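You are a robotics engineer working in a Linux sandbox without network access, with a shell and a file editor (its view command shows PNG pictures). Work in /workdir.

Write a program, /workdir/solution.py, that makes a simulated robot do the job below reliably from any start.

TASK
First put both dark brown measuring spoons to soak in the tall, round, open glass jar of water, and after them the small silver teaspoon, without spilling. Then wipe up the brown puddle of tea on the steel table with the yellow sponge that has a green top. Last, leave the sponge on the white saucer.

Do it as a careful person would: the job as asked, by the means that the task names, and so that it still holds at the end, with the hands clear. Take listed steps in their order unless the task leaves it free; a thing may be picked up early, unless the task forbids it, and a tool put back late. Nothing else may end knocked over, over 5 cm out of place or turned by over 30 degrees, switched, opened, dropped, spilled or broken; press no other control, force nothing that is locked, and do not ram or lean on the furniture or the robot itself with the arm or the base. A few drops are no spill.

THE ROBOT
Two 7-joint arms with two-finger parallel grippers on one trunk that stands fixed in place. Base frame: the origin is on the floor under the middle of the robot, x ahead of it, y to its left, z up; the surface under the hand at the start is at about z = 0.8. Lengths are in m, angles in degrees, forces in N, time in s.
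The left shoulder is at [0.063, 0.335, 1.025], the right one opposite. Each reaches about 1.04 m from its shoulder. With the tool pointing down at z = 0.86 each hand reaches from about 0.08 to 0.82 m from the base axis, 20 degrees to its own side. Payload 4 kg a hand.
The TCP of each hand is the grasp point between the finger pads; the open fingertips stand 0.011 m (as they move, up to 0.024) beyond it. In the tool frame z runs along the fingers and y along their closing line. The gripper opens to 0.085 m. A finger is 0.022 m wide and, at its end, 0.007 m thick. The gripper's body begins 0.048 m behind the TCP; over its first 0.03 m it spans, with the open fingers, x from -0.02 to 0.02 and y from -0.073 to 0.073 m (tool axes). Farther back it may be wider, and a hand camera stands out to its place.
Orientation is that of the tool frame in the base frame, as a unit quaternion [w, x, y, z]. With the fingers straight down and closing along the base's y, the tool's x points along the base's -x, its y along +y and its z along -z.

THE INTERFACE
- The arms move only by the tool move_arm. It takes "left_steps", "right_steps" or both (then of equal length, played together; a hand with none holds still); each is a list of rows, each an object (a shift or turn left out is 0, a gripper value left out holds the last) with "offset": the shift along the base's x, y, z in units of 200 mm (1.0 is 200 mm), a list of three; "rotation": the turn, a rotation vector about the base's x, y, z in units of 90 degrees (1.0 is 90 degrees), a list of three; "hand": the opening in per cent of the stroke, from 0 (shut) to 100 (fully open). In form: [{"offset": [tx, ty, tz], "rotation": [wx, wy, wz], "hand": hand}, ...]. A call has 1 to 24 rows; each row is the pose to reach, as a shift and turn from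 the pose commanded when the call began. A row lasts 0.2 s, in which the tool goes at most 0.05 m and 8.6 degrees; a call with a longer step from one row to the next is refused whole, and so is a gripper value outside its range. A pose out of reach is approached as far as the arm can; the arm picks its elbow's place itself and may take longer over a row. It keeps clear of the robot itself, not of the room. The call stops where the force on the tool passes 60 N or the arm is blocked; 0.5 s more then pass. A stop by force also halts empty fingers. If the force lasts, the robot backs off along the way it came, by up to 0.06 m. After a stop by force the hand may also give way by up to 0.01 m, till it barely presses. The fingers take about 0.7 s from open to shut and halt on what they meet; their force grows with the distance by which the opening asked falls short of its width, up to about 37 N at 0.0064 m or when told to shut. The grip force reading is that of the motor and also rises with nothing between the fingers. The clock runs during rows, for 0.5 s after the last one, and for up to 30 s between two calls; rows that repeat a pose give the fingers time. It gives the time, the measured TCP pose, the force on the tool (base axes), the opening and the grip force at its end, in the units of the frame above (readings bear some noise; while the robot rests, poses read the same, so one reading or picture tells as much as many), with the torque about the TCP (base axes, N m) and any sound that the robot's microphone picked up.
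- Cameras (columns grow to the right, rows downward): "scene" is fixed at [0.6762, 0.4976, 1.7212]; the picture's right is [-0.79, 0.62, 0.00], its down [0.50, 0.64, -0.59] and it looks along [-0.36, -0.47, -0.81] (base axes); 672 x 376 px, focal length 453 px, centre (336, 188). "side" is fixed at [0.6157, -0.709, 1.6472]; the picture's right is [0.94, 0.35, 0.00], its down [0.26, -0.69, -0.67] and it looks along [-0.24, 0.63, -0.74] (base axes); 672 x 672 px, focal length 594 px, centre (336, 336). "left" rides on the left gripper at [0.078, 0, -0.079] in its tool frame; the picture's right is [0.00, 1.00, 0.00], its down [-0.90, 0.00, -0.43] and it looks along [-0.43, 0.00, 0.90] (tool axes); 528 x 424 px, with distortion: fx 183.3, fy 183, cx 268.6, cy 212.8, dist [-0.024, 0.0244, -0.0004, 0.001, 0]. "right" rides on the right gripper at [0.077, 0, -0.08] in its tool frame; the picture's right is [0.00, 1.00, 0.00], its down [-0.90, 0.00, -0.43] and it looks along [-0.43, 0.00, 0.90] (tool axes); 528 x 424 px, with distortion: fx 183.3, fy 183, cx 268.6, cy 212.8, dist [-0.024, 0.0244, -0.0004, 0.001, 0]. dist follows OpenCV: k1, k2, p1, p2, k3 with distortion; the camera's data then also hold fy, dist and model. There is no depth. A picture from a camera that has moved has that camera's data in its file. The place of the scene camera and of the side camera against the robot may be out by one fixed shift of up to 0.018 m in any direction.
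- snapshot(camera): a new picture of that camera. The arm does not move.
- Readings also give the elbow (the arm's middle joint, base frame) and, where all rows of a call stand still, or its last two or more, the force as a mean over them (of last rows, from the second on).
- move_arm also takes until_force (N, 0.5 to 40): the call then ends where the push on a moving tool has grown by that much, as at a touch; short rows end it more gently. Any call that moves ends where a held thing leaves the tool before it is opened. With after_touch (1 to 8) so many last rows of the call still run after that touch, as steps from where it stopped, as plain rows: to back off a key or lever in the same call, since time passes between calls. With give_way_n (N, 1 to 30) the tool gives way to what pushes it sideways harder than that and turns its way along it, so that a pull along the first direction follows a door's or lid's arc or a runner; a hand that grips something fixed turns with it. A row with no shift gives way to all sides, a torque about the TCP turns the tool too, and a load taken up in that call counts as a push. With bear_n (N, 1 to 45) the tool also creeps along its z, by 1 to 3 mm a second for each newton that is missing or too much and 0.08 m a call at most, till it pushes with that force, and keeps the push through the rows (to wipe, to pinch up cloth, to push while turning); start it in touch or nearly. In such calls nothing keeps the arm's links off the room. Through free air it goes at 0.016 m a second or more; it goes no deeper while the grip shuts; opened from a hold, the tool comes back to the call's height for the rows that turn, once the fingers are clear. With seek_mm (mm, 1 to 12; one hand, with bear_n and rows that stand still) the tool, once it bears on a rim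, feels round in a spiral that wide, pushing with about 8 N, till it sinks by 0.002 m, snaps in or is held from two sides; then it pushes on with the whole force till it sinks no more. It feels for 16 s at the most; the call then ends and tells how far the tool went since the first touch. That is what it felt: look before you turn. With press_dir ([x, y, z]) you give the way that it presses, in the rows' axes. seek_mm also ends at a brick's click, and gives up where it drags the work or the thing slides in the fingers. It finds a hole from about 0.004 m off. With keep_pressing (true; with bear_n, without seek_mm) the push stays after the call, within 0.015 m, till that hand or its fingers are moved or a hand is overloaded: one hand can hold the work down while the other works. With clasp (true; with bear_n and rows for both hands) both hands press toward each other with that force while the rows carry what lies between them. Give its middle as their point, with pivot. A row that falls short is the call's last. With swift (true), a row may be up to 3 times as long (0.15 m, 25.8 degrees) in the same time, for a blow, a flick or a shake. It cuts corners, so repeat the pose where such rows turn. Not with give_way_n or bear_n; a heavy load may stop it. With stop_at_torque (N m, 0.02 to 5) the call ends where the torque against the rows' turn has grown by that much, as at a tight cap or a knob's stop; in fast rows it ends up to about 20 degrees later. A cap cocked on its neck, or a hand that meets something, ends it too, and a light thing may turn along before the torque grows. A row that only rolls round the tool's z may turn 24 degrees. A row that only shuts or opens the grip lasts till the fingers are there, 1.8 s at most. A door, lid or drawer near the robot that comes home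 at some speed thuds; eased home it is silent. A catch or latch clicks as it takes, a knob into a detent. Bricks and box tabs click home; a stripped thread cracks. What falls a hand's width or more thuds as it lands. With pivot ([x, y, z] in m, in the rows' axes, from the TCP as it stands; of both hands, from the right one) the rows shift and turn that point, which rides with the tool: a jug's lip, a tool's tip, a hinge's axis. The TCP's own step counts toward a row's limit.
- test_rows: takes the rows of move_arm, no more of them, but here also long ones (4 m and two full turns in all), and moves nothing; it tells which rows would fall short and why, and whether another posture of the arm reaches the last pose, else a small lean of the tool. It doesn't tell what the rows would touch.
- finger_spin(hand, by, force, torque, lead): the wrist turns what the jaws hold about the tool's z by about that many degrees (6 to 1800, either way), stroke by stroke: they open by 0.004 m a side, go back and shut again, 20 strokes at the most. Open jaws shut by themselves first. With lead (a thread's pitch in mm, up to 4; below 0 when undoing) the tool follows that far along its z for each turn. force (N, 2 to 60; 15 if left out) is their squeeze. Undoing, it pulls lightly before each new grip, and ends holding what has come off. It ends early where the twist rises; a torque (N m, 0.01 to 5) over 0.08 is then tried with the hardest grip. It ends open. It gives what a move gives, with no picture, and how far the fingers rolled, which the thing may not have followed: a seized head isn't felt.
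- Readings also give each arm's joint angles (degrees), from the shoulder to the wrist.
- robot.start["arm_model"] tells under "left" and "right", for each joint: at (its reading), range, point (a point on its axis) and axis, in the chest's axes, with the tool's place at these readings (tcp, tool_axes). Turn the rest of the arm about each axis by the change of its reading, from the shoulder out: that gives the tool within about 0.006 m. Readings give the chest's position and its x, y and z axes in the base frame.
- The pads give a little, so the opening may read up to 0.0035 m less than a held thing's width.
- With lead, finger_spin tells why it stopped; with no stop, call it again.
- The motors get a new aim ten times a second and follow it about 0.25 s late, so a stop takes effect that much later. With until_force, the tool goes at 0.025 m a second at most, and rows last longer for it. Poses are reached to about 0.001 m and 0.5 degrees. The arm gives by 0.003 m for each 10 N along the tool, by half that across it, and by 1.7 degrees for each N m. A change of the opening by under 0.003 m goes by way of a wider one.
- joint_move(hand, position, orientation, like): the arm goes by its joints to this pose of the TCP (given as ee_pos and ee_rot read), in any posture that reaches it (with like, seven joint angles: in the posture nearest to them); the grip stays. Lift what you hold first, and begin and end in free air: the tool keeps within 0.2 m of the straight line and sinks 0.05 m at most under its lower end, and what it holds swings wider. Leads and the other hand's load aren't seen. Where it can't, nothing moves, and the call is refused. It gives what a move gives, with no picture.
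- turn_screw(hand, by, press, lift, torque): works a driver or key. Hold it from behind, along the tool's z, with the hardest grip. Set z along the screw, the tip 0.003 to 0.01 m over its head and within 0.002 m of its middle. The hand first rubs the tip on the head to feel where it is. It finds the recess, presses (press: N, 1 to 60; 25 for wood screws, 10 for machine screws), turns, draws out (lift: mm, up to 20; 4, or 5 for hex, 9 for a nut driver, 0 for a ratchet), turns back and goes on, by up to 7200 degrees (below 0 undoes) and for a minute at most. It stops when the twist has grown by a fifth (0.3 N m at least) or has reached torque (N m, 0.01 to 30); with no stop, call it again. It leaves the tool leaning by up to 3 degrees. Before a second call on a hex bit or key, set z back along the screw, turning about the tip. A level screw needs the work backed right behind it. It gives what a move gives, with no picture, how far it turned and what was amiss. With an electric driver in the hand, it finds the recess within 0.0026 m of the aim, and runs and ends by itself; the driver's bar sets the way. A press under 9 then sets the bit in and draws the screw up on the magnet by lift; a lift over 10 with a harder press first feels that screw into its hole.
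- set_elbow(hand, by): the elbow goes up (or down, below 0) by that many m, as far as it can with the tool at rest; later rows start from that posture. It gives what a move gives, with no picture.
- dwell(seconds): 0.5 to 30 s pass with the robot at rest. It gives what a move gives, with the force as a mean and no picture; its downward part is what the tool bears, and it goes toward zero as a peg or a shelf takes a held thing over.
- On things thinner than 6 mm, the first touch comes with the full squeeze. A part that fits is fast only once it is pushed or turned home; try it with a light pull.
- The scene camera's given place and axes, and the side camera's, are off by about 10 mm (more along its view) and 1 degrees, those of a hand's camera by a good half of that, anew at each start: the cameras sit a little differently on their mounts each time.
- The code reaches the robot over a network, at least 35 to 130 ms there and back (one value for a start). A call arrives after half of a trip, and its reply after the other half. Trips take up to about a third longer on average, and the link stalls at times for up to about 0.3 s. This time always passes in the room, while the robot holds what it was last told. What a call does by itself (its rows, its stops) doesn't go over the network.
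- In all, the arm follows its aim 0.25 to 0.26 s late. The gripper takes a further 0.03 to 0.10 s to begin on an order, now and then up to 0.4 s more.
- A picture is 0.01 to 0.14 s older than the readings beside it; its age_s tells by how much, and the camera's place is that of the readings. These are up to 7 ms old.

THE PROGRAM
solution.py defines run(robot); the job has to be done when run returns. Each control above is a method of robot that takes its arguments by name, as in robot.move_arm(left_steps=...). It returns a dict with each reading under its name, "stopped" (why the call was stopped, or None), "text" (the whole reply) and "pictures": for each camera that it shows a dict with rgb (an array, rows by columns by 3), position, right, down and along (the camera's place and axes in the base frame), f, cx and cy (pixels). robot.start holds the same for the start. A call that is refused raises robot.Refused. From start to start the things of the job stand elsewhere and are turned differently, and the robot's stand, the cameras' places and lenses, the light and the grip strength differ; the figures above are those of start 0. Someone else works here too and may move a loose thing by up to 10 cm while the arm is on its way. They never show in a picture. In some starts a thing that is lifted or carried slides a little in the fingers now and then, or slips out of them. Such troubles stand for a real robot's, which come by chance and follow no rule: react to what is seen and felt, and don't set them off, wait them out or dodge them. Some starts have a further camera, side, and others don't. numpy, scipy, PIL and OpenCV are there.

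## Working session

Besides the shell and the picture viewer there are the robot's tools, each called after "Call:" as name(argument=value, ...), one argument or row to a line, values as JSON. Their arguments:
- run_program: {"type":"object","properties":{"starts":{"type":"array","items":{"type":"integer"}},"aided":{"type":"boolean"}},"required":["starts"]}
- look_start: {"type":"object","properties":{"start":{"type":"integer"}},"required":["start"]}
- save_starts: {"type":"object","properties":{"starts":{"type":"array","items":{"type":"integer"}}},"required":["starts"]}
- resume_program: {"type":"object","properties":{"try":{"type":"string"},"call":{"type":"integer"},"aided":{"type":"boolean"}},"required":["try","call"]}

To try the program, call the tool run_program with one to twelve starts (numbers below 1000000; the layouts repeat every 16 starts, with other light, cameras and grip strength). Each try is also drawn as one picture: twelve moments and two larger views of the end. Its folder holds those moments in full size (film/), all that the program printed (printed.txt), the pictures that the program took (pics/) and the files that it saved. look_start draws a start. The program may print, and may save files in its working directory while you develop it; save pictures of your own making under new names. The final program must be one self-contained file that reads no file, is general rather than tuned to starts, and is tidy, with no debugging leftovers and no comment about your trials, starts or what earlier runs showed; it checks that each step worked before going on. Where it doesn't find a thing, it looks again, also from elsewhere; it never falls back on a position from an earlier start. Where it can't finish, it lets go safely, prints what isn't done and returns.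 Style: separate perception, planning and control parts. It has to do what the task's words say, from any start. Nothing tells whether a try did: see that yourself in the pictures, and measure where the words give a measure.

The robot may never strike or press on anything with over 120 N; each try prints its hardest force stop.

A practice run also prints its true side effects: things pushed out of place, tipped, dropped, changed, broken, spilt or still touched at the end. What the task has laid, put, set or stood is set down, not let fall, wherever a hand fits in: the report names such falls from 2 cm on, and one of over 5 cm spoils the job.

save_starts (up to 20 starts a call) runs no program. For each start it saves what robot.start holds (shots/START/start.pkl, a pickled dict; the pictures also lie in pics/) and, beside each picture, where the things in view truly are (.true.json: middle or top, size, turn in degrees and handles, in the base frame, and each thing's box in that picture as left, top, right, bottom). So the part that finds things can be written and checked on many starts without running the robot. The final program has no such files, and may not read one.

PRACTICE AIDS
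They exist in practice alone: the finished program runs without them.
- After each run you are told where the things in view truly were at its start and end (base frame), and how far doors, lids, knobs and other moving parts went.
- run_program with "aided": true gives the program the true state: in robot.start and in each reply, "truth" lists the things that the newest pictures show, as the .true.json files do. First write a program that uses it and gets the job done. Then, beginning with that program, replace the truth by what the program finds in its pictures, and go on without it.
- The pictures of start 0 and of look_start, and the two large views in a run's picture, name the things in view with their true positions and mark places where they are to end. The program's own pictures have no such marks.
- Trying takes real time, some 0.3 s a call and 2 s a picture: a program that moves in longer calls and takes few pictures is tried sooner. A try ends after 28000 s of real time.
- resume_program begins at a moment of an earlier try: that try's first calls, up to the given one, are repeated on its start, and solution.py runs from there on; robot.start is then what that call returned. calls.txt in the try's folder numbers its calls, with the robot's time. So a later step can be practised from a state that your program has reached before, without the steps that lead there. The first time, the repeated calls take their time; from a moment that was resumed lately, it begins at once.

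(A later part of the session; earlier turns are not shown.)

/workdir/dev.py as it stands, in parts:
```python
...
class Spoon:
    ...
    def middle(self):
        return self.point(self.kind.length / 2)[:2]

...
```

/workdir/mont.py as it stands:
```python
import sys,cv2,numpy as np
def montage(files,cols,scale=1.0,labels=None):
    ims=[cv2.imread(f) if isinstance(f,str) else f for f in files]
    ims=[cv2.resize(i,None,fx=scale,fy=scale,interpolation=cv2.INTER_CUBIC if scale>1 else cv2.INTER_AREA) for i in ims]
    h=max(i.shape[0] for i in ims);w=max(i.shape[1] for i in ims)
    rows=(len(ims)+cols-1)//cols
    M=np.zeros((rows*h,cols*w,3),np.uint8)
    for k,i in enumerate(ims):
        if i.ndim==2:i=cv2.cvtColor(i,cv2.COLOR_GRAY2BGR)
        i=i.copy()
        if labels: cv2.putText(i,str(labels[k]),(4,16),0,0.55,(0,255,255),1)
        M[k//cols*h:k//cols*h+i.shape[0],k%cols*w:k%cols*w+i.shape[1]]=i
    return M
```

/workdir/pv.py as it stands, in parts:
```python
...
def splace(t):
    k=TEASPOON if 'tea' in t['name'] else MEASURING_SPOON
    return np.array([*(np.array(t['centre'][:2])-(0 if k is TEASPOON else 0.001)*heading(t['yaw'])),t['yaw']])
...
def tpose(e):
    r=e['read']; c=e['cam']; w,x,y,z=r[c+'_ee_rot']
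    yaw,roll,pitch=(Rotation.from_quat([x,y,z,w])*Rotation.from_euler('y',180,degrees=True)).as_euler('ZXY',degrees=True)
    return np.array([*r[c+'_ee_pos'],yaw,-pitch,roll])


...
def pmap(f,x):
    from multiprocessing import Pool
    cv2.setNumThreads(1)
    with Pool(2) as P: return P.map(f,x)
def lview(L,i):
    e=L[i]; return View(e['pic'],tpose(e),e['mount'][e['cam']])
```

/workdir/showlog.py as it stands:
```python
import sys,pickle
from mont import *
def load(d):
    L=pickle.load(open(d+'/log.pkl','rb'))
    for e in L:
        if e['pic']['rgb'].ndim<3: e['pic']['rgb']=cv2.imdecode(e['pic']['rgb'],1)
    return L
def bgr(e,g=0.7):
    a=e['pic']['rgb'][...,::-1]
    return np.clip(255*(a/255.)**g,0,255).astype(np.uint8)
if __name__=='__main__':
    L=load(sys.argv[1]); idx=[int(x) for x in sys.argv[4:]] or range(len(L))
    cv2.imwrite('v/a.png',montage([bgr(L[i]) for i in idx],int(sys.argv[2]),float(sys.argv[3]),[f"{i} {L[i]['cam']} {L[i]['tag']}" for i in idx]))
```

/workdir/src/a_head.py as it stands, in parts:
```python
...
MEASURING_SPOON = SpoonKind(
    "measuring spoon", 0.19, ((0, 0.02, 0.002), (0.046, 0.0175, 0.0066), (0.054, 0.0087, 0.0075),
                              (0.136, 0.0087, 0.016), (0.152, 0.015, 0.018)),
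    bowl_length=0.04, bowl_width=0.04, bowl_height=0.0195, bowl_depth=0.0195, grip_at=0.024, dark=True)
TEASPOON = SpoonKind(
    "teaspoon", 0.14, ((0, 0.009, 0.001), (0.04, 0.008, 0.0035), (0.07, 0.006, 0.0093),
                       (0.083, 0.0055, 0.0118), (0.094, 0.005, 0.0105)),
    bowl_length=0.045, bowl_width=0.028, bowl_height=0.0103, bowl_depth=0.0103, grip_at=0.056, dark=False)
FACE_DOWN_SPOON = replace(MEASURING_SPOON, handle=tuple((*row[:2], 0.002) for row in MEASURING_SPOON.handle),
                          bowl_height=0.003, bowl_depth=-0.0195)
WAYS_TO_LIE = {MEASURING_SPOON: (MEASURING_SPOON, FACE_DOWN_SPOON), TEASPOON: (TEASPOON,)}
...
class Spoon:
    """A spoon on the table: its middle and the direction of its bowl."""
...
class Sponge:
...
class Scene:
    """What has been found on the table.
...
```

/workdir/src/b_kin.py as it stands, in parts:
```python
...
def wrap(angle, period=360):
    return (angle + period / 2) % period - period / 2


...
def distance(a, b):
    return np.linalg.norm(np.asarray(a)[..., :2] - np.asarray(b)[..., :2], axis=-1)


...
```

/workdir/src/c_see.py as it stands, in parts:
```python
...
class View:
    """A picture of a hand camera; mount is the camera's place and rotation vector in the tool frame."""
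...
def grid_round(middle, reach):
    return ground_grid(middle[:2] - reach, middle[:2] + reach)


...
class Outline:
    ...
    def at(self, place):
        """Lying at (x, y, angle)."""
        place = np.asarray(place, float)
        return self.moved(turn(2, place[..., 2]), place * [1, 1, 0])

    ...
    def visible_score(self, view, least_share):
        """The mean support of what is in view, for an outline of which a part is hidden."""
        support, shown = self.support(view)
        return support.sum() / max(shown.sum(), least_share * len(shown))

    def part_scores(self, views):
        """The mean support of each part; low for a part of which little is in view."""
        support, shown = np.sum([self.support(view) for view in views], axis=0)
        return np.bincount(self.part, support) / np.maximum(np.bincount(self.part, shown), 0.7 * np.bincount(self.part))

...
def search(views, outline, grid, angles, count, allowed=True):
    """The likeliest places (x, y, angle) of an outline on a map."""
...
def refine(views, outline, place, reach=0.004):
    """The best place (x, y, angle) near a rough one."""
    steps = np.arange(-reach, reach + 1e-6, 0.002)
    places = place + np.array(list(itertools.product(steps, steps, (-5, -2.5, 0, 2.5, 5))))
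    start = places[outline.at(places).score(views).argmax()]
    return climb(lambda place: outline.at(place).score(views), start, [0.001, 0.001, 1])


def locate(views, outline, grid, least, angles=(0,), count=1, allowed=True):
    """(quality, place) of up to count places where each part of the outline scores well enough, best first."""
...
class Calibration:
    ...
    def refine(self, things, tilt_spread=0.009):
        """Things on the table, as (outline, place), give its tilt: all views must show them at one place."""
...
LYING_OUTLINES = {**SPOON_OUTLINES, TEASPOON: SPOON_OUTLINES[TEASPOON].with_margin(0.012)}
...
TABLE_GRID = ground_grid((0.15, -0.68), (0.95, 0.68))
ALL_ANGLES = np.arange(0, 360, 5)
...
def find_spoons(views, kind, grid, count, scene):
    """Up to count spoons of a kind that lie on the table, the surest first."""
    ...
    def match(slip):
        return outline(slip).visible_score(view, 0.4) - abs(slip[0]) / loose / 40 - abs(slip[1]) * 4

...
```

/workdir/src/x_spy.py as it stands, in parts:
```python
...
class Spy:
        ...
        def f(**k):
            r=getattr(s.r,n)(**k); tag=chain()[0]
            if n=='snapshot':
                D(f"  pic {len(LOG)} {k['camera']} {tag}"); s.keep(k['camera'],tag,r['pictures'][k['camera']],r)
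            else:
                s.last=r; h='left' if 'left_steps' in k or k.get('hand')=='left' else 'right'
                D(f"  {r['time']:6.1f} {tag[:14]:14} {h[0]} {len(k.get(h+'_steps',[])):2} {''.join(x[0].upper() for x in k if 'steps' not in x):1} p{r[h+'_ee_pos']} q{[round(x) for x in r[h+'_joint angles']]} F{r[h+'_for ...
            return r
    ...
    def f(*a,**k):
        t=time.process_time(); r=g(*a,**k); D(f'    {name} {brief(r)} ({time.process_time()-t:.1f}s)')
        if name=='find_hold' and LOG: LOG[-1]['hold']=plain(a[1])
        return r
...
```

```bash
cd /workdir && grep -n -E "SETBACK|find_spoons|find_standing|slipped|left the tool" runs/018_start31/dbg.txt | cut -c1-230 | head -60; grep -n "truth" runs/018_start31/dbg.txt | grep -o -E "^[0-9]+|\('measu[^)]*\)" | tr '\n' ' ' | sed 's/ \([0-9][0-9]*\) (/\n\1 (/g' | awk '{k=$0; sub(/^[0-9]+ /,"",k); if(k!=p) print; p=k}' | cut -c1-200 | head -30
```

```text
30:    find_spoons [measuring spoon[0.4224 0.199  0.2011], measuring spoon[ 0.4192  0.1282 -0.3826]] (5.8s)
32:    find_spoons [teaspoon[  0.3612   0.4122 208.3161]] (6.1s)
39:    find_spoons [measuring spoon[0.4225 0.199  0.0522], measuring spoon[ 0.4195  0.1279 -0.982 ]] (1.1s)
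89:    find_standing [[[-0.012 0.032 0.821 ] [ 0.012 -0.044 0.9712]]] (3.1s)
94:    find_spoons [measuring spoon[ 0.4193  0.1278 -0.2547]] (0.7s)
107:   151.4 dip_spoon      l 17   p[0.4745, 0.0868, 1.1463] q[21, 34, 10, 48, -29, 114, -60] F[1.4, 0.5, -1.0] w0.0 g18.7 stopped in row 3 (left hand): the held thing left the tool; the commanded pose i 
108:SETBACK the left arm did not arrive: what it held slipped out
136:    find_spoons [measuring spoon down[  0.3185  -0.0287 105.1944]] (5.6s)
138:    find_spoons [teaspoon[  0.4238   0.6239 176.2971]] (4.2s)
147:    find_standing [[[-0.008 0.024 0.821 ] [ 0.012 -0.044 0.9755]]] (2.6s)
153:    find_spoons [] (1.0s)
154:SETBACK no measuring spoon is found
187:    find_spoons [measuring spoon down[  0.3193  -0.0295 104.9168]] (7.3s)
189:    find_spoons [teaspoon[  0.3614   0.4126 207.8942]] (4.7s)
198:    find_standing [[[-0.008 0.028 0.821 ] [ 0.012 -0.044 0.9737]]] (4.9s)
204:    find_spoons [] (1.4s)
205:SETBACK no measuring spoon is found
234:    find_spoons [measuring spoon down[  0.319   -0.0285 105.2399]] (6.0s)
236:    find_spoons [teaspoon[  0.4317   0.6234 175.7343]] (4.5s)
245:    find_standing [[[-0.008 0.028 0.821 ] [ 0.012 -0.044 0.9737]]] (2.7s)
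251:    find_spoons [] (1.2s)
252:SETBACK no measuring spoon is found
282:    find_spoons [] (5.9s)
284:    find_spoons [teaspoon[  0.3272  -0.0531 285.5378]] (4.0s)
293:    find_standing [[[-0.012 0.028 0.821 ] [ 0.012 -0.044 0.9731]]] (2.6s)
294:SETBACK no measuring spoon is found
324:    find_spoons [measuring spoon down[  0.3188  -0.0283 105.3561]] (5.7s)
326:    find_spoons [teaspoon[  0.4219   0.6247 176.4996]] (4.7s)
335:    find_standing [[[-0.012 0.024 0.821 ] [ 0.012 -0.04 0.9767]]] (2.8s)
341:    find_spoons [] (1.1s)
342:SETBACK no measuring spoon is found
374:    find_spoons [measuring spoon down[  0.3191  -0.0289 104.5953]] (7.9s)
376:    find_spoons [teaspoon[  0.3604   0.4117 207.7817]] (5.7s)
385:    find_standing [[[-0.012 0.024 0.821 ] [ 0.012 -0.04 0.9767]]] (4.2s)
391:    find_spoons [] (1.3s)
392:SETBACK no measuring spoon is found
421:    find_spoons [measuring spoon down[  0.3189  -0.0287 105.1742]] (7.7s)
423:    find_spoons [teaspoon[  0.4368   0.6247 175.5182]] (5.1s)
432:    find_standing [[[-0.008 0.028 0.821 ] [ 0.012 -0.044 0.9737]]] (3.5s)
438:    find_spoons [] (1.4s)
439:SETBACK no measuring spoon is found
472:    find_spoons [] (8.0s)
474:    find_spoons [teaspoon[  0.3273  -0.0535 285.5866]] (5.8s)
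483:    find_standing [[[-0.008 0.024 0.821 ] [ 0.012 -0.044 0.9755]]] (2.9s)
484:SETBACK no measuring spoon is found
512:    find_spoons [measuring spoon down[  0.3184  -0.0286 105.1328]] (8.5s)
514:    find_spoons [teaspoon[  0.4225   0.6234 176.4371]] (6.8s)
523:    find_standing [[[-0.008 0.024 0.821 ] [ 0.012 -0.044 0.9755]]] (4.4s)
529:    find_spoons [] (1.5s)
530:SETBACK no measuring spoon is found
560:    find_spoons [measuring spoon down[  0.319   -0.0295 104.6079]] (8.2s)
562:    find_spoons [teaspoon[  0.3613   0.4112 208.3601]] (5.5s)
571:    find_standing [[[-0.008 0.024 0.821 ] [ 0.012 -0.044 0.9755]]] (2.7s)
577:    find_spoons [measuring spoon down[  0.3187  -0.0281 105.1939]] (1.4s)
624:    find_standing [[[-0.016 0.028 0.821 ] [ 0.016 -0.044 0.9716]], [[ 0.016 0.008 0.821 ] [ 0.04 -0.032 0.9845]]] (4.7s)
629:    find_spoons [teaspoon[  0.3611   0.4111 208.5728]] (1.0s)
642:   975.7 dip_spoon      l 19   p[0.4878, 0.2666, 1.08] q[11, 17, 4, 80, -1, 83, 89] F[-0.1, -0.6, 0.3] w0.0 g19.3 stopped in row 17 (left hand): the held thing left the tool; the commanded pose  
643:SETBACK the left arm did not arrive: what it held slipped out
672:    find_spoons [teaspoon[  0.552    0.2791 256.9869]] (6.4s)
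681:    find_standing [[[-0.008 0.028 0.821 ] [ 0.012 -0.044 0.9737]], [[ 0.016 0.008 0.821] [ 0.036 -0.032 0.985]]] (4.9s)
36 ('measu', [0.423, 0.199, 0.803], 0.0, 6) ('measu', [0.42, 0.128, 0.803], 0.0, 6)
56 ('measu', [0.729, -0.019, 1.114], 110.0, 72) ('measu', [0.42, 0.128, 0.803], 0.0, 6)
66 ('measu', [0.729, -0.024, 1.104], 109.0, 68) ('measu', [0.42, 0.128, 0.803], 0.0, 6)
75 ('measu', [0.73, -0.024, 0.914], 109.0, 68) ('measu', [0.42, 0.128, 0.803], 0.0, 6)
83 ('measu', [0.728, -0.019, 0.886], 110.0, 61) ('measu', [0.42, 0.128, 0.803], 0.0, 6)
141 ('measu', [0.728, -0.019, 0.886], 110.0, 61) ('measu', [0.318, -0.028, 0.811], 106.0, 180)
593 ('measu', [0.728, -0.019, 0.886], 110.0, 61) ('measu', [0.749, -0.006, 1.111], 139.0, 93)
596 ('measu', [0.728, -0.019, 0.886], 110.0, 61) ('measu', [0.749, -0.007, 1.111], 139.0, 93)
601 ('measu', [0.728, -0.019, 0.886], 110.0, 61) ('measu', [0.751, -0.004, 1.11], 135.0, 95)
610 ('measu', [0.728, -0.019, 0.886], 110.0, 61) ('measu', [0.75, -0.004, 0.916], 136.0, 95)
618 ('measu', [0.728, -0.019, 0.886], 110.0, 61) ('measu', [0.746, -0.015, 0.899], 120.0, 104)
728 ('measu', [0.717, -0.016, 0.89], 95.0, 74) ('measu', [0.739, -0.014, 0.924], 104.0, 120)
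795 ('measu', [0.717, -0.016, 0.89], 95.0, 74) ('measu', [0.739, -0.014, 0.924], 104.0, 120) 
```

```bash
cd /workdir && grep -v truth runs/018_start31/dbg.txt | sed -n '90,104p;132,146p' | cut -c1-190; grep -E "pic .* look_at_spoon" runs/018_start31/dbg.txt | tr '\n' ' '
```

```text
    still_there True (0.1s)
   141.6 pinch          l  3   p[0.3491, 0.1277, 0.8243] q[37, 26, 3, 122, -2, 31, -32] F[-0.2, 0.8, -0.5] w0.0359 g0.1  
   142.8 pinch          l  1   p[0.3493, 0.1279, 0.8245] q[36, 26, 2, 122, -2, 32, -32] F[-0.2, -0.4, 0.2] w0.0201 g24.2  
   144.7 pinch          l  6   p[0.3491, 0.1269, 0.8733] q[37, 20, 3, 118, -2, 41, -33] F[-1.1, 0.1, -0.5] w0.0201 g23.9  
    plan_dip Dip(release=array([ 0.7491, -0.0037, 0.9874, 310. , 87.8774, 0. ]), spot=array([0.0205, 0.0067]), bowl_z=np.float64(0.8413904930952854)) (1.5s)
   150.3 dip_spoon      l 17   p[0.4666, 0.0882, 1.1456] q[21, 32, 10, 50, -28, 113, -58] F[0.7, 0.6, 0.2] w0.0117 g1.4  
   151.4 dip_spoon      l 17   p[0.4745, 0.0868, 1.1463] q[21, 34, 10, 48, -29, 114, -60] F[1.4, 0.5, -1.0] w0.0 g18.7 stopped in row 3 (left hand): the held thing left the tool; the command
SETBACK the left arm did not arrive: what it held slipped out
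   154.4 park           l 11   p[0.4492, 0.4221, 1.1299] q[1, 12, 19, 78, -4, 91, -22] F[-0.5, 0.0, 0.1] w0.0 g18.6  
   156.9 sweep          r  9   p[0.551, -0.3584, 1.1087] q[-2, 25, 3, 63, -1, 92, 34] F[0.7, -0.4, -0.8] w0.0853 g0.0  
  pic 22 right sweep
   160.1 sweep          r 12   p[0.5586, -0.0222, 1.1115] q[35, 42, 12, 32, -8, 106, -69] F[0.3, 0.5, 0.2] w0.0853 g0.0  
  pic 23 right sweep
   163.3 sweep          r 12   p[0.3396, -0.1189, 1.0998] q[35, 5, -2, 91, 0, 84, -7] F[0.3, -0.7, 0.0] w0.0853 g0.1  
  pic 24 right sweep
    locate [[0.670, [ 0.7273 -0.009 -3.2985]], [0.235, [ 0.6829 -0.0421 1.8722]]] (0.3s)
    find_jar [ 0.7273 -0.009 ] (0.3s)
    find_standing [[[-0.008 0.024 0.821 ] [ 0.012 -0.044 0.9755]]] (2.6s)
   214.5 look_at_spoon  l 19   p[0.2968, -0.0911, 0.9617] q[69, 28, 13, 87, -7, 66, -130] F[-0.4, -0.3, -0.5] w0.085 g0.0  
  pic 31 left look_at_spoon
    locate [] (0.5s)
    locate [] (0.4s)
    find_spoons [] (1.0s)
SETBACK no measuring spoon is found
   217.2 clear_hands    l  5   p[0.2961, -0.0925, 1.0011] q[70, 26, 14, 82, -6, 72, -130] F[-0.1, 0.0, -0.4] w0.085 g0.0  
   221.3 park           l 16   p[0.4476, 0.4182, 1.129] q[18, 13, 41, 79, -8, 91, -53] F[-0.9, -0.7, 0.0] w0.085 g0.0  
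   223.9 park           l  0 HPOL p[0.4477, 0.4184, 1.1291] q[-12, 12, 2, 78, 0, 91, -62] F[-0.1, 0.2, -0.3] w0.085 g0.0  
   227.4 sweep          r 14   p[0.4506, -0.2215, 1.1185] q[17, 12, 1, 79, 0, 89, 105] F[0.0, 0.3, 0.4] w0.0853 g0.1  
  pic 32 right sweep
   232.1 sweep          r 19   p[0.5821, -0.1006, 1.1017] q[38, 30, 23, 58, -8, 84, -19] F[1.0, -0.1, 0.5] w0.0853 g0.1  
  pic 11 left look_at_spoon   pic 20 left look_at_spoon   pic 31 left look_at_spoon   pic 41 left look_at_spoon   pic 51 left look_at_spoon   pic 70 left look_at_spoon   pic 80 left look_at_spoon   pic 90 left look_at_spoon   pic 109 left look_at_spoon   pic 119 left look_at_spoon   pic 128 left look_at_spoon   pic 139 left look_at_spoon 
```

```bash
cd /workdir && python showlog.py runs/018_start31 3 0.85 31 41 119 24 26 27
```

```text
(no output)
```

View /workdir/v/a.png

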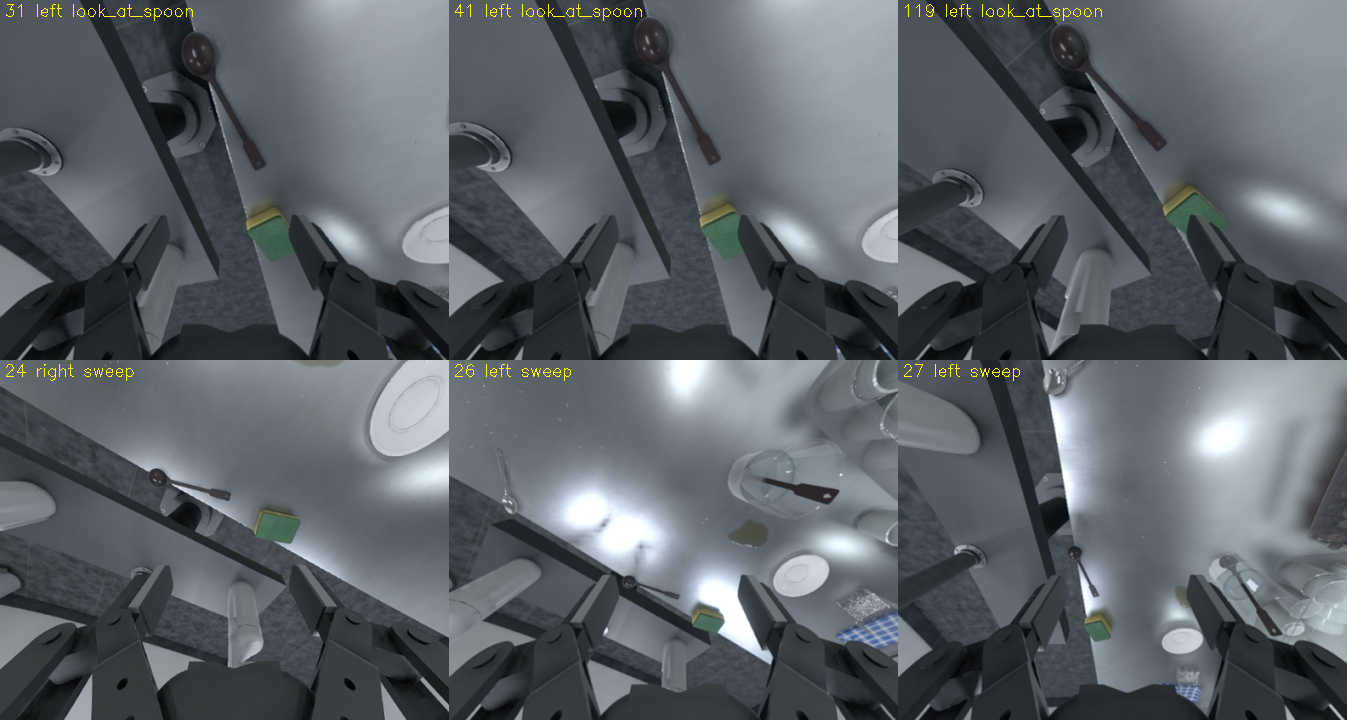

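```bash
cd /workdir && cat > t27.py <<'E'
"""slips: where the hand was, where the spoon came to lie"""
import sys,glob,re,ast,numpy as np
np.set_printoptions(precision=3,suppress=True,linewidth=200)
n=0
for d in sorted(sum((glob.glob(a) for a in sys.argv[1:]),[])):
    try: L=open(d+'/dbg.txt').read().split('\n')
    except OSError: continue
    n+=1; kind=None
    for i,l in enumerate(L):
        if 'spoon_grasp' in l: kind=[m for m in L[:i] if 'find_spoons' in m][-1].split('[')[1]; x0=None
        if re.search(r' pinch +l  [3-9] ',l): tl=float(l.split()[0]); p0=re.search(r'p(\[.*?\])',l).group(1)
        if 'SETBACK' in l and 'slipped' in l:
            m=[m for m in L[:i] if re.match(r' +\d+\.\d ',m)][-2:]
            if float(m[0].split(' w')[1].split()[0])<0.016 and 'meas' in kind: m=m[:1]
            m=m[-1]; p=np.array(ast.literal_eval(re.search(r'p(\[.*?\])',m).group(1)))
            T=next((T for T in (ast.literal_eval(k[10:]) for k in L[i:] if k.startswith('    truth')) if any(t[0]==kind[:5] and t[1][2]<0.83 for t in T)),[])
            c=min((t for t in T if t[0]==kind[:5] and t[1][2]<0.83),key=lambda t:np.hypot(*(np.array(t[1])-p)[:2])+(t[2]==0),default=None)
            print(f"{d[5:]:12} {kind[:5]} {m.split()[1]:10} +{float(m.split()[0])-tl:4.1f}s hand {p} ->",c and f"{c[1]} tilt {c[3]} moved {(np.array(c[1])-p)[:2]}")
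print(n,'runs')
E
python t27.py 'runs/01[0-8]_*'
```

```text
012_start2   teasp dip_spoon  + 5.4s hand [0.525 0.41  1.08 ] -> [0.514, 0.432, 0.807] tilt 3 moved [-0.011  0.022]
014_start10  teasp pinch      + 0.0s hand [0.437 0.418 0.874] -> [0.435, 0.423, 0.807] tilt 13 moved [-0.002  0.005]
015_start31  measu dip_spoon  + 3.4s hand [0.426 0.155 1.012] -> [0.411, 0.182, 0.803] tilt 6 moved [-0.015  0.027]
015_start38  teasp dip_spoon  + 5.4s hand [0.406 0.345 1.08 ] -> [0.397, 0.351, 0.807] tilt 13 moved [-0.009  0.006]
015_start40  measu dip_spoon  + 8.4s hand [0.546 0.234 1.131] -> [0.663, 0.195, 0.803] tilt 6 moved [ 0.117 -0.039]
015_start40  teasp dip_spoon  + 3.5s hand [0.445 0.328 1.009] -> [0.336, 0.286, 0.807] tilt 13 moved [-0.109 -0.042]
015_start40  teasp clear_hands +33.4s hand [0.395 0.296 1.046] -> [0.376, 0.267, 0.807] tilt 13 moved [-0.019 -0.029]
018_start31  measu dip_spoon  + 5.6s hand [0.467 0.088 1.146] -> [0.318, -0.028, 0.811] tilt 180 moved [-0.149 -0.116]
018_start31  teasp dip_spoon  + 5.4s hand [0.488 0.267 1.08 ] -> [0.552, 0.278, 0.807] tilt 18 moved [0.064 0.011]
018_start40  measu pinch      + 0.0s hand [0.352 0.199 0.874] -> [0.414, 0.202, 0.803] tilt 6 moved [0.062 0.003]
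018_start40  measu dip_spoon  + 8.6s hand [0.558 0.245 1.131] -> [0.515, 0.316, 0.803] tilt 6 moved [-0.043  0.071]
51 runs
```

```bash
cd /workdir && cat > t28.py <<'E'
"""collects the later sweeps (with the true teaspoon) and the first ones, as a test set"""
from pv import *
def one(d):
    try: L=load(d)
    except Exception: return []
    out=[]; idx=[i for i,e in enumerate(L) if e['tag']=='sweep']; groups=np.split(idx,np.flatnonzero(np.diff(idx)>1)+1)
    groups=[g[k:k+7] for g in groups for k in range(0,len(g),7)]
    mount=L[-1]['mount']
    for n,g in enumerate(groups):
        T=[t for i in g for t in L[i]['truth'] or [] if t['name']=='teaspoon' and t['centre'][2]<0.82]
        if not T or n>4 and 'start31' in d: continue
        g=([i for i in range(4) if L[i]['tag']=='start' and L[i]['cam'] in mount] if n==0 else [])+list(g)
        sc=L[min(g[-1]+1,len(L)-1)]['scene']
        out.append(dict(name=f'{d[5:]}/{n}',truth=splace(T[0]),scene=sc,views=[({**L[i]['pic'],'rgb':cv2.imencode('.png',L[i]['pic']['rgb'])[1]},tpose(L[i]),mount[L[i]['cam']]) for i in g]))
    return out
R=sum(pmap(one,sorted(sum((glob.glob(a) for a in sys.argv[1:]),[]))),[]); print(len(R)); pickle.dump(R,open('sweeps.pkl','wb'))
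E
python t28.py 'runs/01[458]_*'
cat > t29.py <<'E'
from pv import *
S=pickle.load(open('sweeps.pkl','rb'))
def views(s): return [View({**p,'rgb':cv2.imdecode(p['rgb'],1)},t,m) for p,t,m in s['views']]
def scene(s):
    c=s['scene']; return Scene(jar=c['jar'],saucer=c['saucer'],sponge=c['sponge'] and Sponge(**c['sponge']),spoons=[Spoon(MEASURING_SPOON,p['middle'],p['angle']) for p in c['spoons'] if 'meas' in p['kind']])
def one(k):
    s=S[k]; V=views(s); o=LYING_OUTLINES[TEASPOON]; F=find_spoons(V,TEASPOON,TABLE_GRID,4,scene(s)); tp=refine(V,o,s['truth'])
    per=lambda p:' '.join(f'{x:.2f}' for x in sorted((o.at(p).part_scores([v]).min() for v in V),reverse=True)[:4])
    fl=[f for f in F if distance(f.middle,tp)>0.02]; rank=next((i for i,f in enumerate(F) if distance(f.middle,tp)<0.02),-1)
    return f"{s['name']:15} rank {rank:2} true {o.at(tp).part_scores(V).min():.2f} [{per(tp)}]"+''.join(f" | {f.middle.round(2)} {o.at(f.place).part_scores(V).min():.2f} [{per(f.place)}]" for f in fl[:1])
if __name__=='__main__':
    for r in pmap(one,range(len(S))): print(r)
E
python t29.py
```

```text
57
014_start10/0   rank  0 true 0.26 [0.38 0.33 0.29 0.06]
014_start10/1   rank  0 true 0.42 [0.47 0.42 0.30 0.00] | [ 0.3  -0.29] 0.25 [0.22 0.00 0.00 0.00]
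014_start12/0   rank  0 true 0.29 [0.31 0.27 0.23 0.00]
014_start13/0   rank  0 true 0.27 [0.41 0.36 0.05 0.04]
014_start14/0   rank  0 true 0.41 [0.44 0.38 0.37 0.00]
014_start15/0   rank  0 true 0.26 [0.37 0.35 0.17 0.16]
014_start16/0   rank  0 true 0.36 [0.38 0.38 0.33 0.31]
014_start17/0   rank  0 true 0.29 [0.41 0.34 0.27 0.24]
014_start18/0   rank  0 true 0.37 [0.42 0.38 0.25 0.20]
014_start18/1   rank  0 true 0.35 [0.44 0.24 0.00 0.00] | [0.44 0.62] 0.24 [0.24 0.00 0.00 0.00]
014_start19/0   rank  0 true 0.35 [0.45 0.43 0.23 0.01]
014_start20/0   rank  0 true 0.32 [0.41 0.39 0.32 0.23]
014_start20/1   rank  0 true 0.34 [0.43 0.41 0.31 0.20] | [ 0.35 -0.37] 0.17 [0.20 0.00 0.00 0.00]
014_start21/0   rank  0 true 0.23 [0.31 0.23 0.21 0.16]
014_start23/0   rank  0 true 0.30 [0.35 0.29 0.29 0.22] | [0.56 0.58] 0.17 [0.14 0.00 0.00 0.00]
015_start31/0   rank  0 true 0.27 [0.38 0.27 0.20 0.18]
015_start31/1   rank  2 true 0.21 [0.21 0.16 0.08 0.00] | [0.42 0.62] 0.25 [0.26 0.00 0.00 0.00]
015_start32/0   rank  0 true 0.38 [0.44 0.38 0.36 0.33]
015_start33/0   rank  0 true 0.31 [0.41 0.33 0.32 0.27]
015_start35/0   rank  0 true 0.33 [0.41 0.34 0.23 0.04]
015_start36/0   rank  0 true 0.29 [0.39 0.39 0.34 0.28]
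015_start37/0   rank  0 true 0.20 [0.27 0.18 0.17 0.12]
015_start38/0   rank  0 true 0.30 [0.35 0.33 0.30 0.21]
015_start38/1   rank  0 true 0.38 [0.46 0.43 0.36 0.22]
015_start39/0   rank  0 true 0.31 [0.36 0.30 0.28 0.25] | [0.56 0.58] 0.18 [0.05 0.00 0.00 0.00]
015_start40/0   rank  0 true 0.36 [0.38 0.34 0.33 0.33]
015_start40/1   rank  0 true 0.32 [0.39 0.36 0.35 0.13] | [0.43 0.62] 0.25 [0.25 0.00 0.00 0.00]
015_start40/2   rank -1 true 0.15 [0.19 0.16 0.11 0.00]
015_start40/3   rank  0 true 0.24 [0.28 0.24 0.19 0.03] | [0.49 0.63] 0.23 [0.24 0.05 0.00 0.00]
015_start40/4   rank  0 true 0.19 [0.23 0.22 0.13 0.00]
015_start40/5   rank  1 true 0.23 [0.25 0.24 0.14 0.11] | [0.42 0.62] 0.25 [0.27 0.00 0.00 0.00]
015_start40/6   rank  0 true 0.17 [0.25 0.18 0.09 0.00]
015_start40/7   rank  1 true 0.22 [0.26 0.19 0.08 0.07] | [0.44 0.62] 0.22 [0.26 0.00 0.00 0.00]
015_start40/8   rank  0 true 0.22 [0.25 0.22 0.10 0.00] | [0.9  0.32] 0.20 [0.20 0.00 0.00 0.00]
015_start40/9   rank  2 true 0.21 [0.32 0.28 0.10 0.09] | [0.48 0.63] 0.23 [0.23 0.00 0.00 0.00]
015_start40/10  rank  0 true 0.20 [0.23 0.22 0.04 0.00]
015_start40/11  rank  0 true 0.28 [0.28 0.26 0.16 0.11] | [0.47 0.63] 0.22 [0.26 0.00 0.00 0.00]
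015_start40/12  rank  0 true 0.20 [0.20 0.16 0.15 0.00] | [0.9  0.32] 0.17 [0.17 0.00 0.00 0.00]
015_start40/13  rank  0 true 0.24 [0.25 0.20 0.18 0.13] | [0.44 0.62] 0.21 [0.26 0.00 0.00 0.00]
015_start41/0   rank  0 true 0.31 [0.40 0.34 0.31 0.29]
015_start42/0   rank  0 true 0.21 [0.35 0.31 0.06 0.06]
015_start43/0   rank  0 true 0.29 [0.36 0.32 0.26 0.13]
015_start43/1   rank  0 true 0.31 [0.31 0.28 0.25 0.08] | [0.49 0.58] 0.24 [0.23 0.09 0.00 0.00]
018_start31/0   rank  0 true 0.26 [0.39 0.32 0.15 0.14]
018_start31/1   rank  3 true 0.20 [0.23 0.09 0.08 0.00] | [0.42 0.64] 0.32 [0.32 0.00 0.00 0.00]
018_start31/2   rank  0 true 0.24 [0.31 0.24 0.13 0.00]
018_start31/3   rank  2 true 0.21 [0.25 0.12 0.05 0.00] | [0.43 0.64] 0.27 [0.27 0.00 0.00 0.00]
018_start31/4   rank  1 true 0.28 [0.29 0.26 0.19 0.00] | [ 0.33 -0.05] 0.37 [0.40 0.35 0.32 0.13]
018_start32/0   rank  0 true 0.38 [0.43 0.38 0.37 0.35]
018_start33/0   rank  0 true 0.30 [0.44 0.32 0.32 0.28]
018_start36/0   rank  0 true 0.29 [0.39 0.39 0.32 0.29]
018_start40/0   rank  0 true 0.36 [0.39 0.36 0.33 0.32]
018_start40/1   rank  0 true 0.32 [0.39 0.36 0.34 0.17] | [0.42 0.62] 0.25 [0.27 0.00 0.00 0.00]
018_start40/2   rank  0 true 0.35 [0.37 0.33 0.33 0.00] | [0.81 0.43] 0.30 [0.30 0.00 0.00 0.00]
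018_start43/0   rank  0 true 0.28 [0.41 0.36 0.23 0.13] | [0.9  0.26] 0.20 [0.20 0.00 0.00 0.00]
018_start48/0   rank  0 true 0.38 [0.40 0.39 0.37 0.27]
018_start53/0   rank  0 true 0.26 [0.32 0.31 0.22 0.16]
```

```bash
cd /workdir && cat > t30.py <<'E'
"""close looks: part scores of true and false candidates"""
from pv import *
def one(d):
    try: L=load(d)
    except Exception: return []
    out=[]; idx=[i for i,e in enumerate(L) if e['tag']=='look_at_spoon'][:7]
    for i in idx:
        e=L[i]; v=lview(L,i); c=e['scene']; kinds={p['kind'][:4] for p in c['spoons']}; kind=MEASURING_SPOON if 'meas' in kinds else TEASPOON
        T=[splace(t) for t in e['truth'] or [] if t['name']==kind.name and t['centre'][2]<0.83]
        g=grid_round(v.position,0.22); allowed=distance(g,c['jar'])>0.06
        for way in WAYS_TO_LIE[kind]:
            o=LYING_OUTLINES[way]
            for q,p in locate([v],o,g,-1,ALL_ANGLES,4,allowed):
                near=min((distance(p,t)+abs(wrap(p[2]-t[2]))/1000 for t in T),default=1); ps=o.at(p).part_scores([v])
                if near<0.012 or near>0.03: out.append((kind.dark,near<0.012,way is kind,f'{d[5:]}/{i}',p,ps))
    return out
R=sum(pmap(one,sorted(glob.glob('runs/01[58]_*'))),[]); pickle.dump(R,open('close.pkl','wb'))
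for dark in (True,False):
    best={}
    for r in R:
        k=(r[3],tuple(np.round(r[4][:2]/0.03)))
        if r[0]==dark and r[1] and (k not in best or best[k][5].min()<r[5].min()): best[k]=r
    print('dark' if dark else 'tea','true, worst'); 
    for r in sorted(best.values(),key=lambda r:r[5].min())[:9]: print('  ',r[3],r[2],r[4],r[5].round(2))
    print(' false, best')
    for r in sorted((r for r in R if r[0]==dark and not r[1]),key=lambda r:-r[5].min()-r[5].mean())[:7]: print('  ',r[3],r[2],r[4],r[5].round(2))
E
python t30.py
```

```text
dark true, worst
   015_start43/11 False [ 0.422  0.075 -2.702] [0.65 0.94 0.94]
   015_start39/11 False [  0.472   0.075 356.845] [0.7  0.83 0.91]
   015_start43/11 True [ 0.418  0.078 -0.554] [0.71 0.98 0.88]
   015_start37/11 True [ 0.419  0.079 -1.231] [0.72 0.98 0.92]
   018_start43/11 True [ 0.419  0.079 -0.509] [0.72 0.98 0.9 ]
   018_start53/11 True [ 0.419  0.078 -1.114] [0.72 0.98 0.93]
   018_start36/11 True [ 0.469  0.178 -0.413] [0.75 0.97 0.91]
   015_start39/11 True [ 0.469  0.078 -0.776] [0.75 0.98 0.94]
   015_start36/11 True [ 0.469  0.178 -0.645] [0.75 0.98 0.93]
 false, best
   015_start41/11 True [ 0.447  0.118 50.404] [0.27 0.97 0.94]
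   015_start32/18 True [ 0.235  0.192 86.447] [0.51 0.55 0.43]
   018_start33/20 True [ 0.235  0.192 86.661] [0.52 0.52 0.43]
   015_start33/20 True [ 0.235  0.192 86.177] [0.51 0.54 0.42]
   018_start31/51 True [  0.212   0.045 275.97 ] [0.44 0.5  0.44]
   018_start48/20 False [ 0.231  0.194 94.995] [0.41 0.49 0.59]
   018_start32/20 True [ 0.236  0.189 86.96 ] [0.5  0.54 0.41]
tea true, worst
   015_start37/29 True [  0.378   0.276 187.359] [0.28 0.51 0.47]
   018_start53/29 True [  0.377   0.276 188.123] [0.31 0.48 0.44]
   015_start39/29 True [  0.459   0.313 134.742] [0.46 0.39 0.33]
   018_start53/31 True [  0.371   0.214 190.465] [0.41 0.34 0.33]
   018_start33/29 True [  0.393   0.392 131.178] [0.46 0.49 0.33]
   015_start33/29 True [  0.391   0.392 128.464] [0.49 0.41 0.33]
   015_start40/60 True [ 0.336  0.286 36.332] [0.38 0.58 0.54]
   015_start40/40 True [ 0.362  0.323 35.025] [0.39 0.55 0.61]
   015_start38/25 True [  0.302   0.383 323.29 ] [0.4  0.55 0.58]
 false, best
   015_start40/60 True [  0.202   0.267 281.254] [0.33 0.25 0.24]
   015_start43/31 True [ 0.3    0.066 98.327] [0.32 0.23 0.25]
   015_start40/40 True [ 0.207  0.353 77.625] [0.3  0.22 0.3 ]
   015_start40/60 True [ 0.202  0.341 78.32 ] [0.29 0.24 0.23]
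   018_start48/29 True [  0.2     0.253 280.293] [0.3  0.26 0.22]
   018_start40/53 True [ 0.212  0.35  73.96 ] [0.3  0.21 0.28]
   015_start40/73 True [  0.201   0.26  280.669] [0.35 0.29 0.18]
```

```bash
cd /workdir && python - <<'E'
from pv import *
L=load('runs/018_start31'); o=LYING_OUTLINES[FACE_DOWN_SPOON]
for i in (31,41,51,70,119):
    v=lview(L,i); p=refine([v],o,np.array([0.3187,-0.0281,105.2])); print(i,p,o.at(p).part_scores([v]).round(2),o.at(p).visible_score(v,0.3).round(2),[ (round(q,2),p.round(2)) for q,p in locate([v],o,grid_round(p,0.22),-1,ALL_ANGLES,2)])
V=[lview(L,i) for i in range(22,29)]; print([o.at(p).part_scores([v]).round(2) for v in V])
E
```

```text
31 [  0.319  -0.028 104.808] [0.92 0.61 0.69] 0.85 [(np.float64(0.22), array([  0.31,   0.01, 284.53])), (np.float64(0.2), array([  0.32,  -0.04, 105.7 ]))]
41 [  0.319  -0.028 105.25 ] [0.92 0.56 0.55] 0.83 [(np.float64(0.36), array([  0.32,  -0.03, 285.89])), (np.float64(0.22), array([  0.27,   0.05, 240.22]))]
51 [  0.319  -0.028 105.015] [0.92 0.51 0.66] 0.84 [(np.float64(0.38), array([  0.21,   0.05, 273.71])), (np.float64(0.33), array([ 0.29, -0.06, 88.4 ]))]
70 [  0.319  -0.028 105.001] [0.92 0.51 0.66] 0.84 [(np.float64(0.35), array([  0.32,  -0.03, 285.58])), (np.float64(0.27), array([ 0.26, -0.04, 89.86]))]
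119 [  0.319  -0.028 105.2  ] [0.92 0.63 0.71] 0.86 [(np.float64(0.3), array([ 0.28, -0.07, 94.18])), (np.float64(0.27), array([  0.32,  -0.03, 281.27]))]
[array([0.94, 0.84, 0.47]), array([0.79, 0.  , 0.  ]), array([0.92, 0.96, 0.91]), array([0.4 , 0.96, 0.43]), array([0., 0., 0.]), array([0.  , 0.96, 0.8 ]), array([0.96, 0.95, 0.76])]
```

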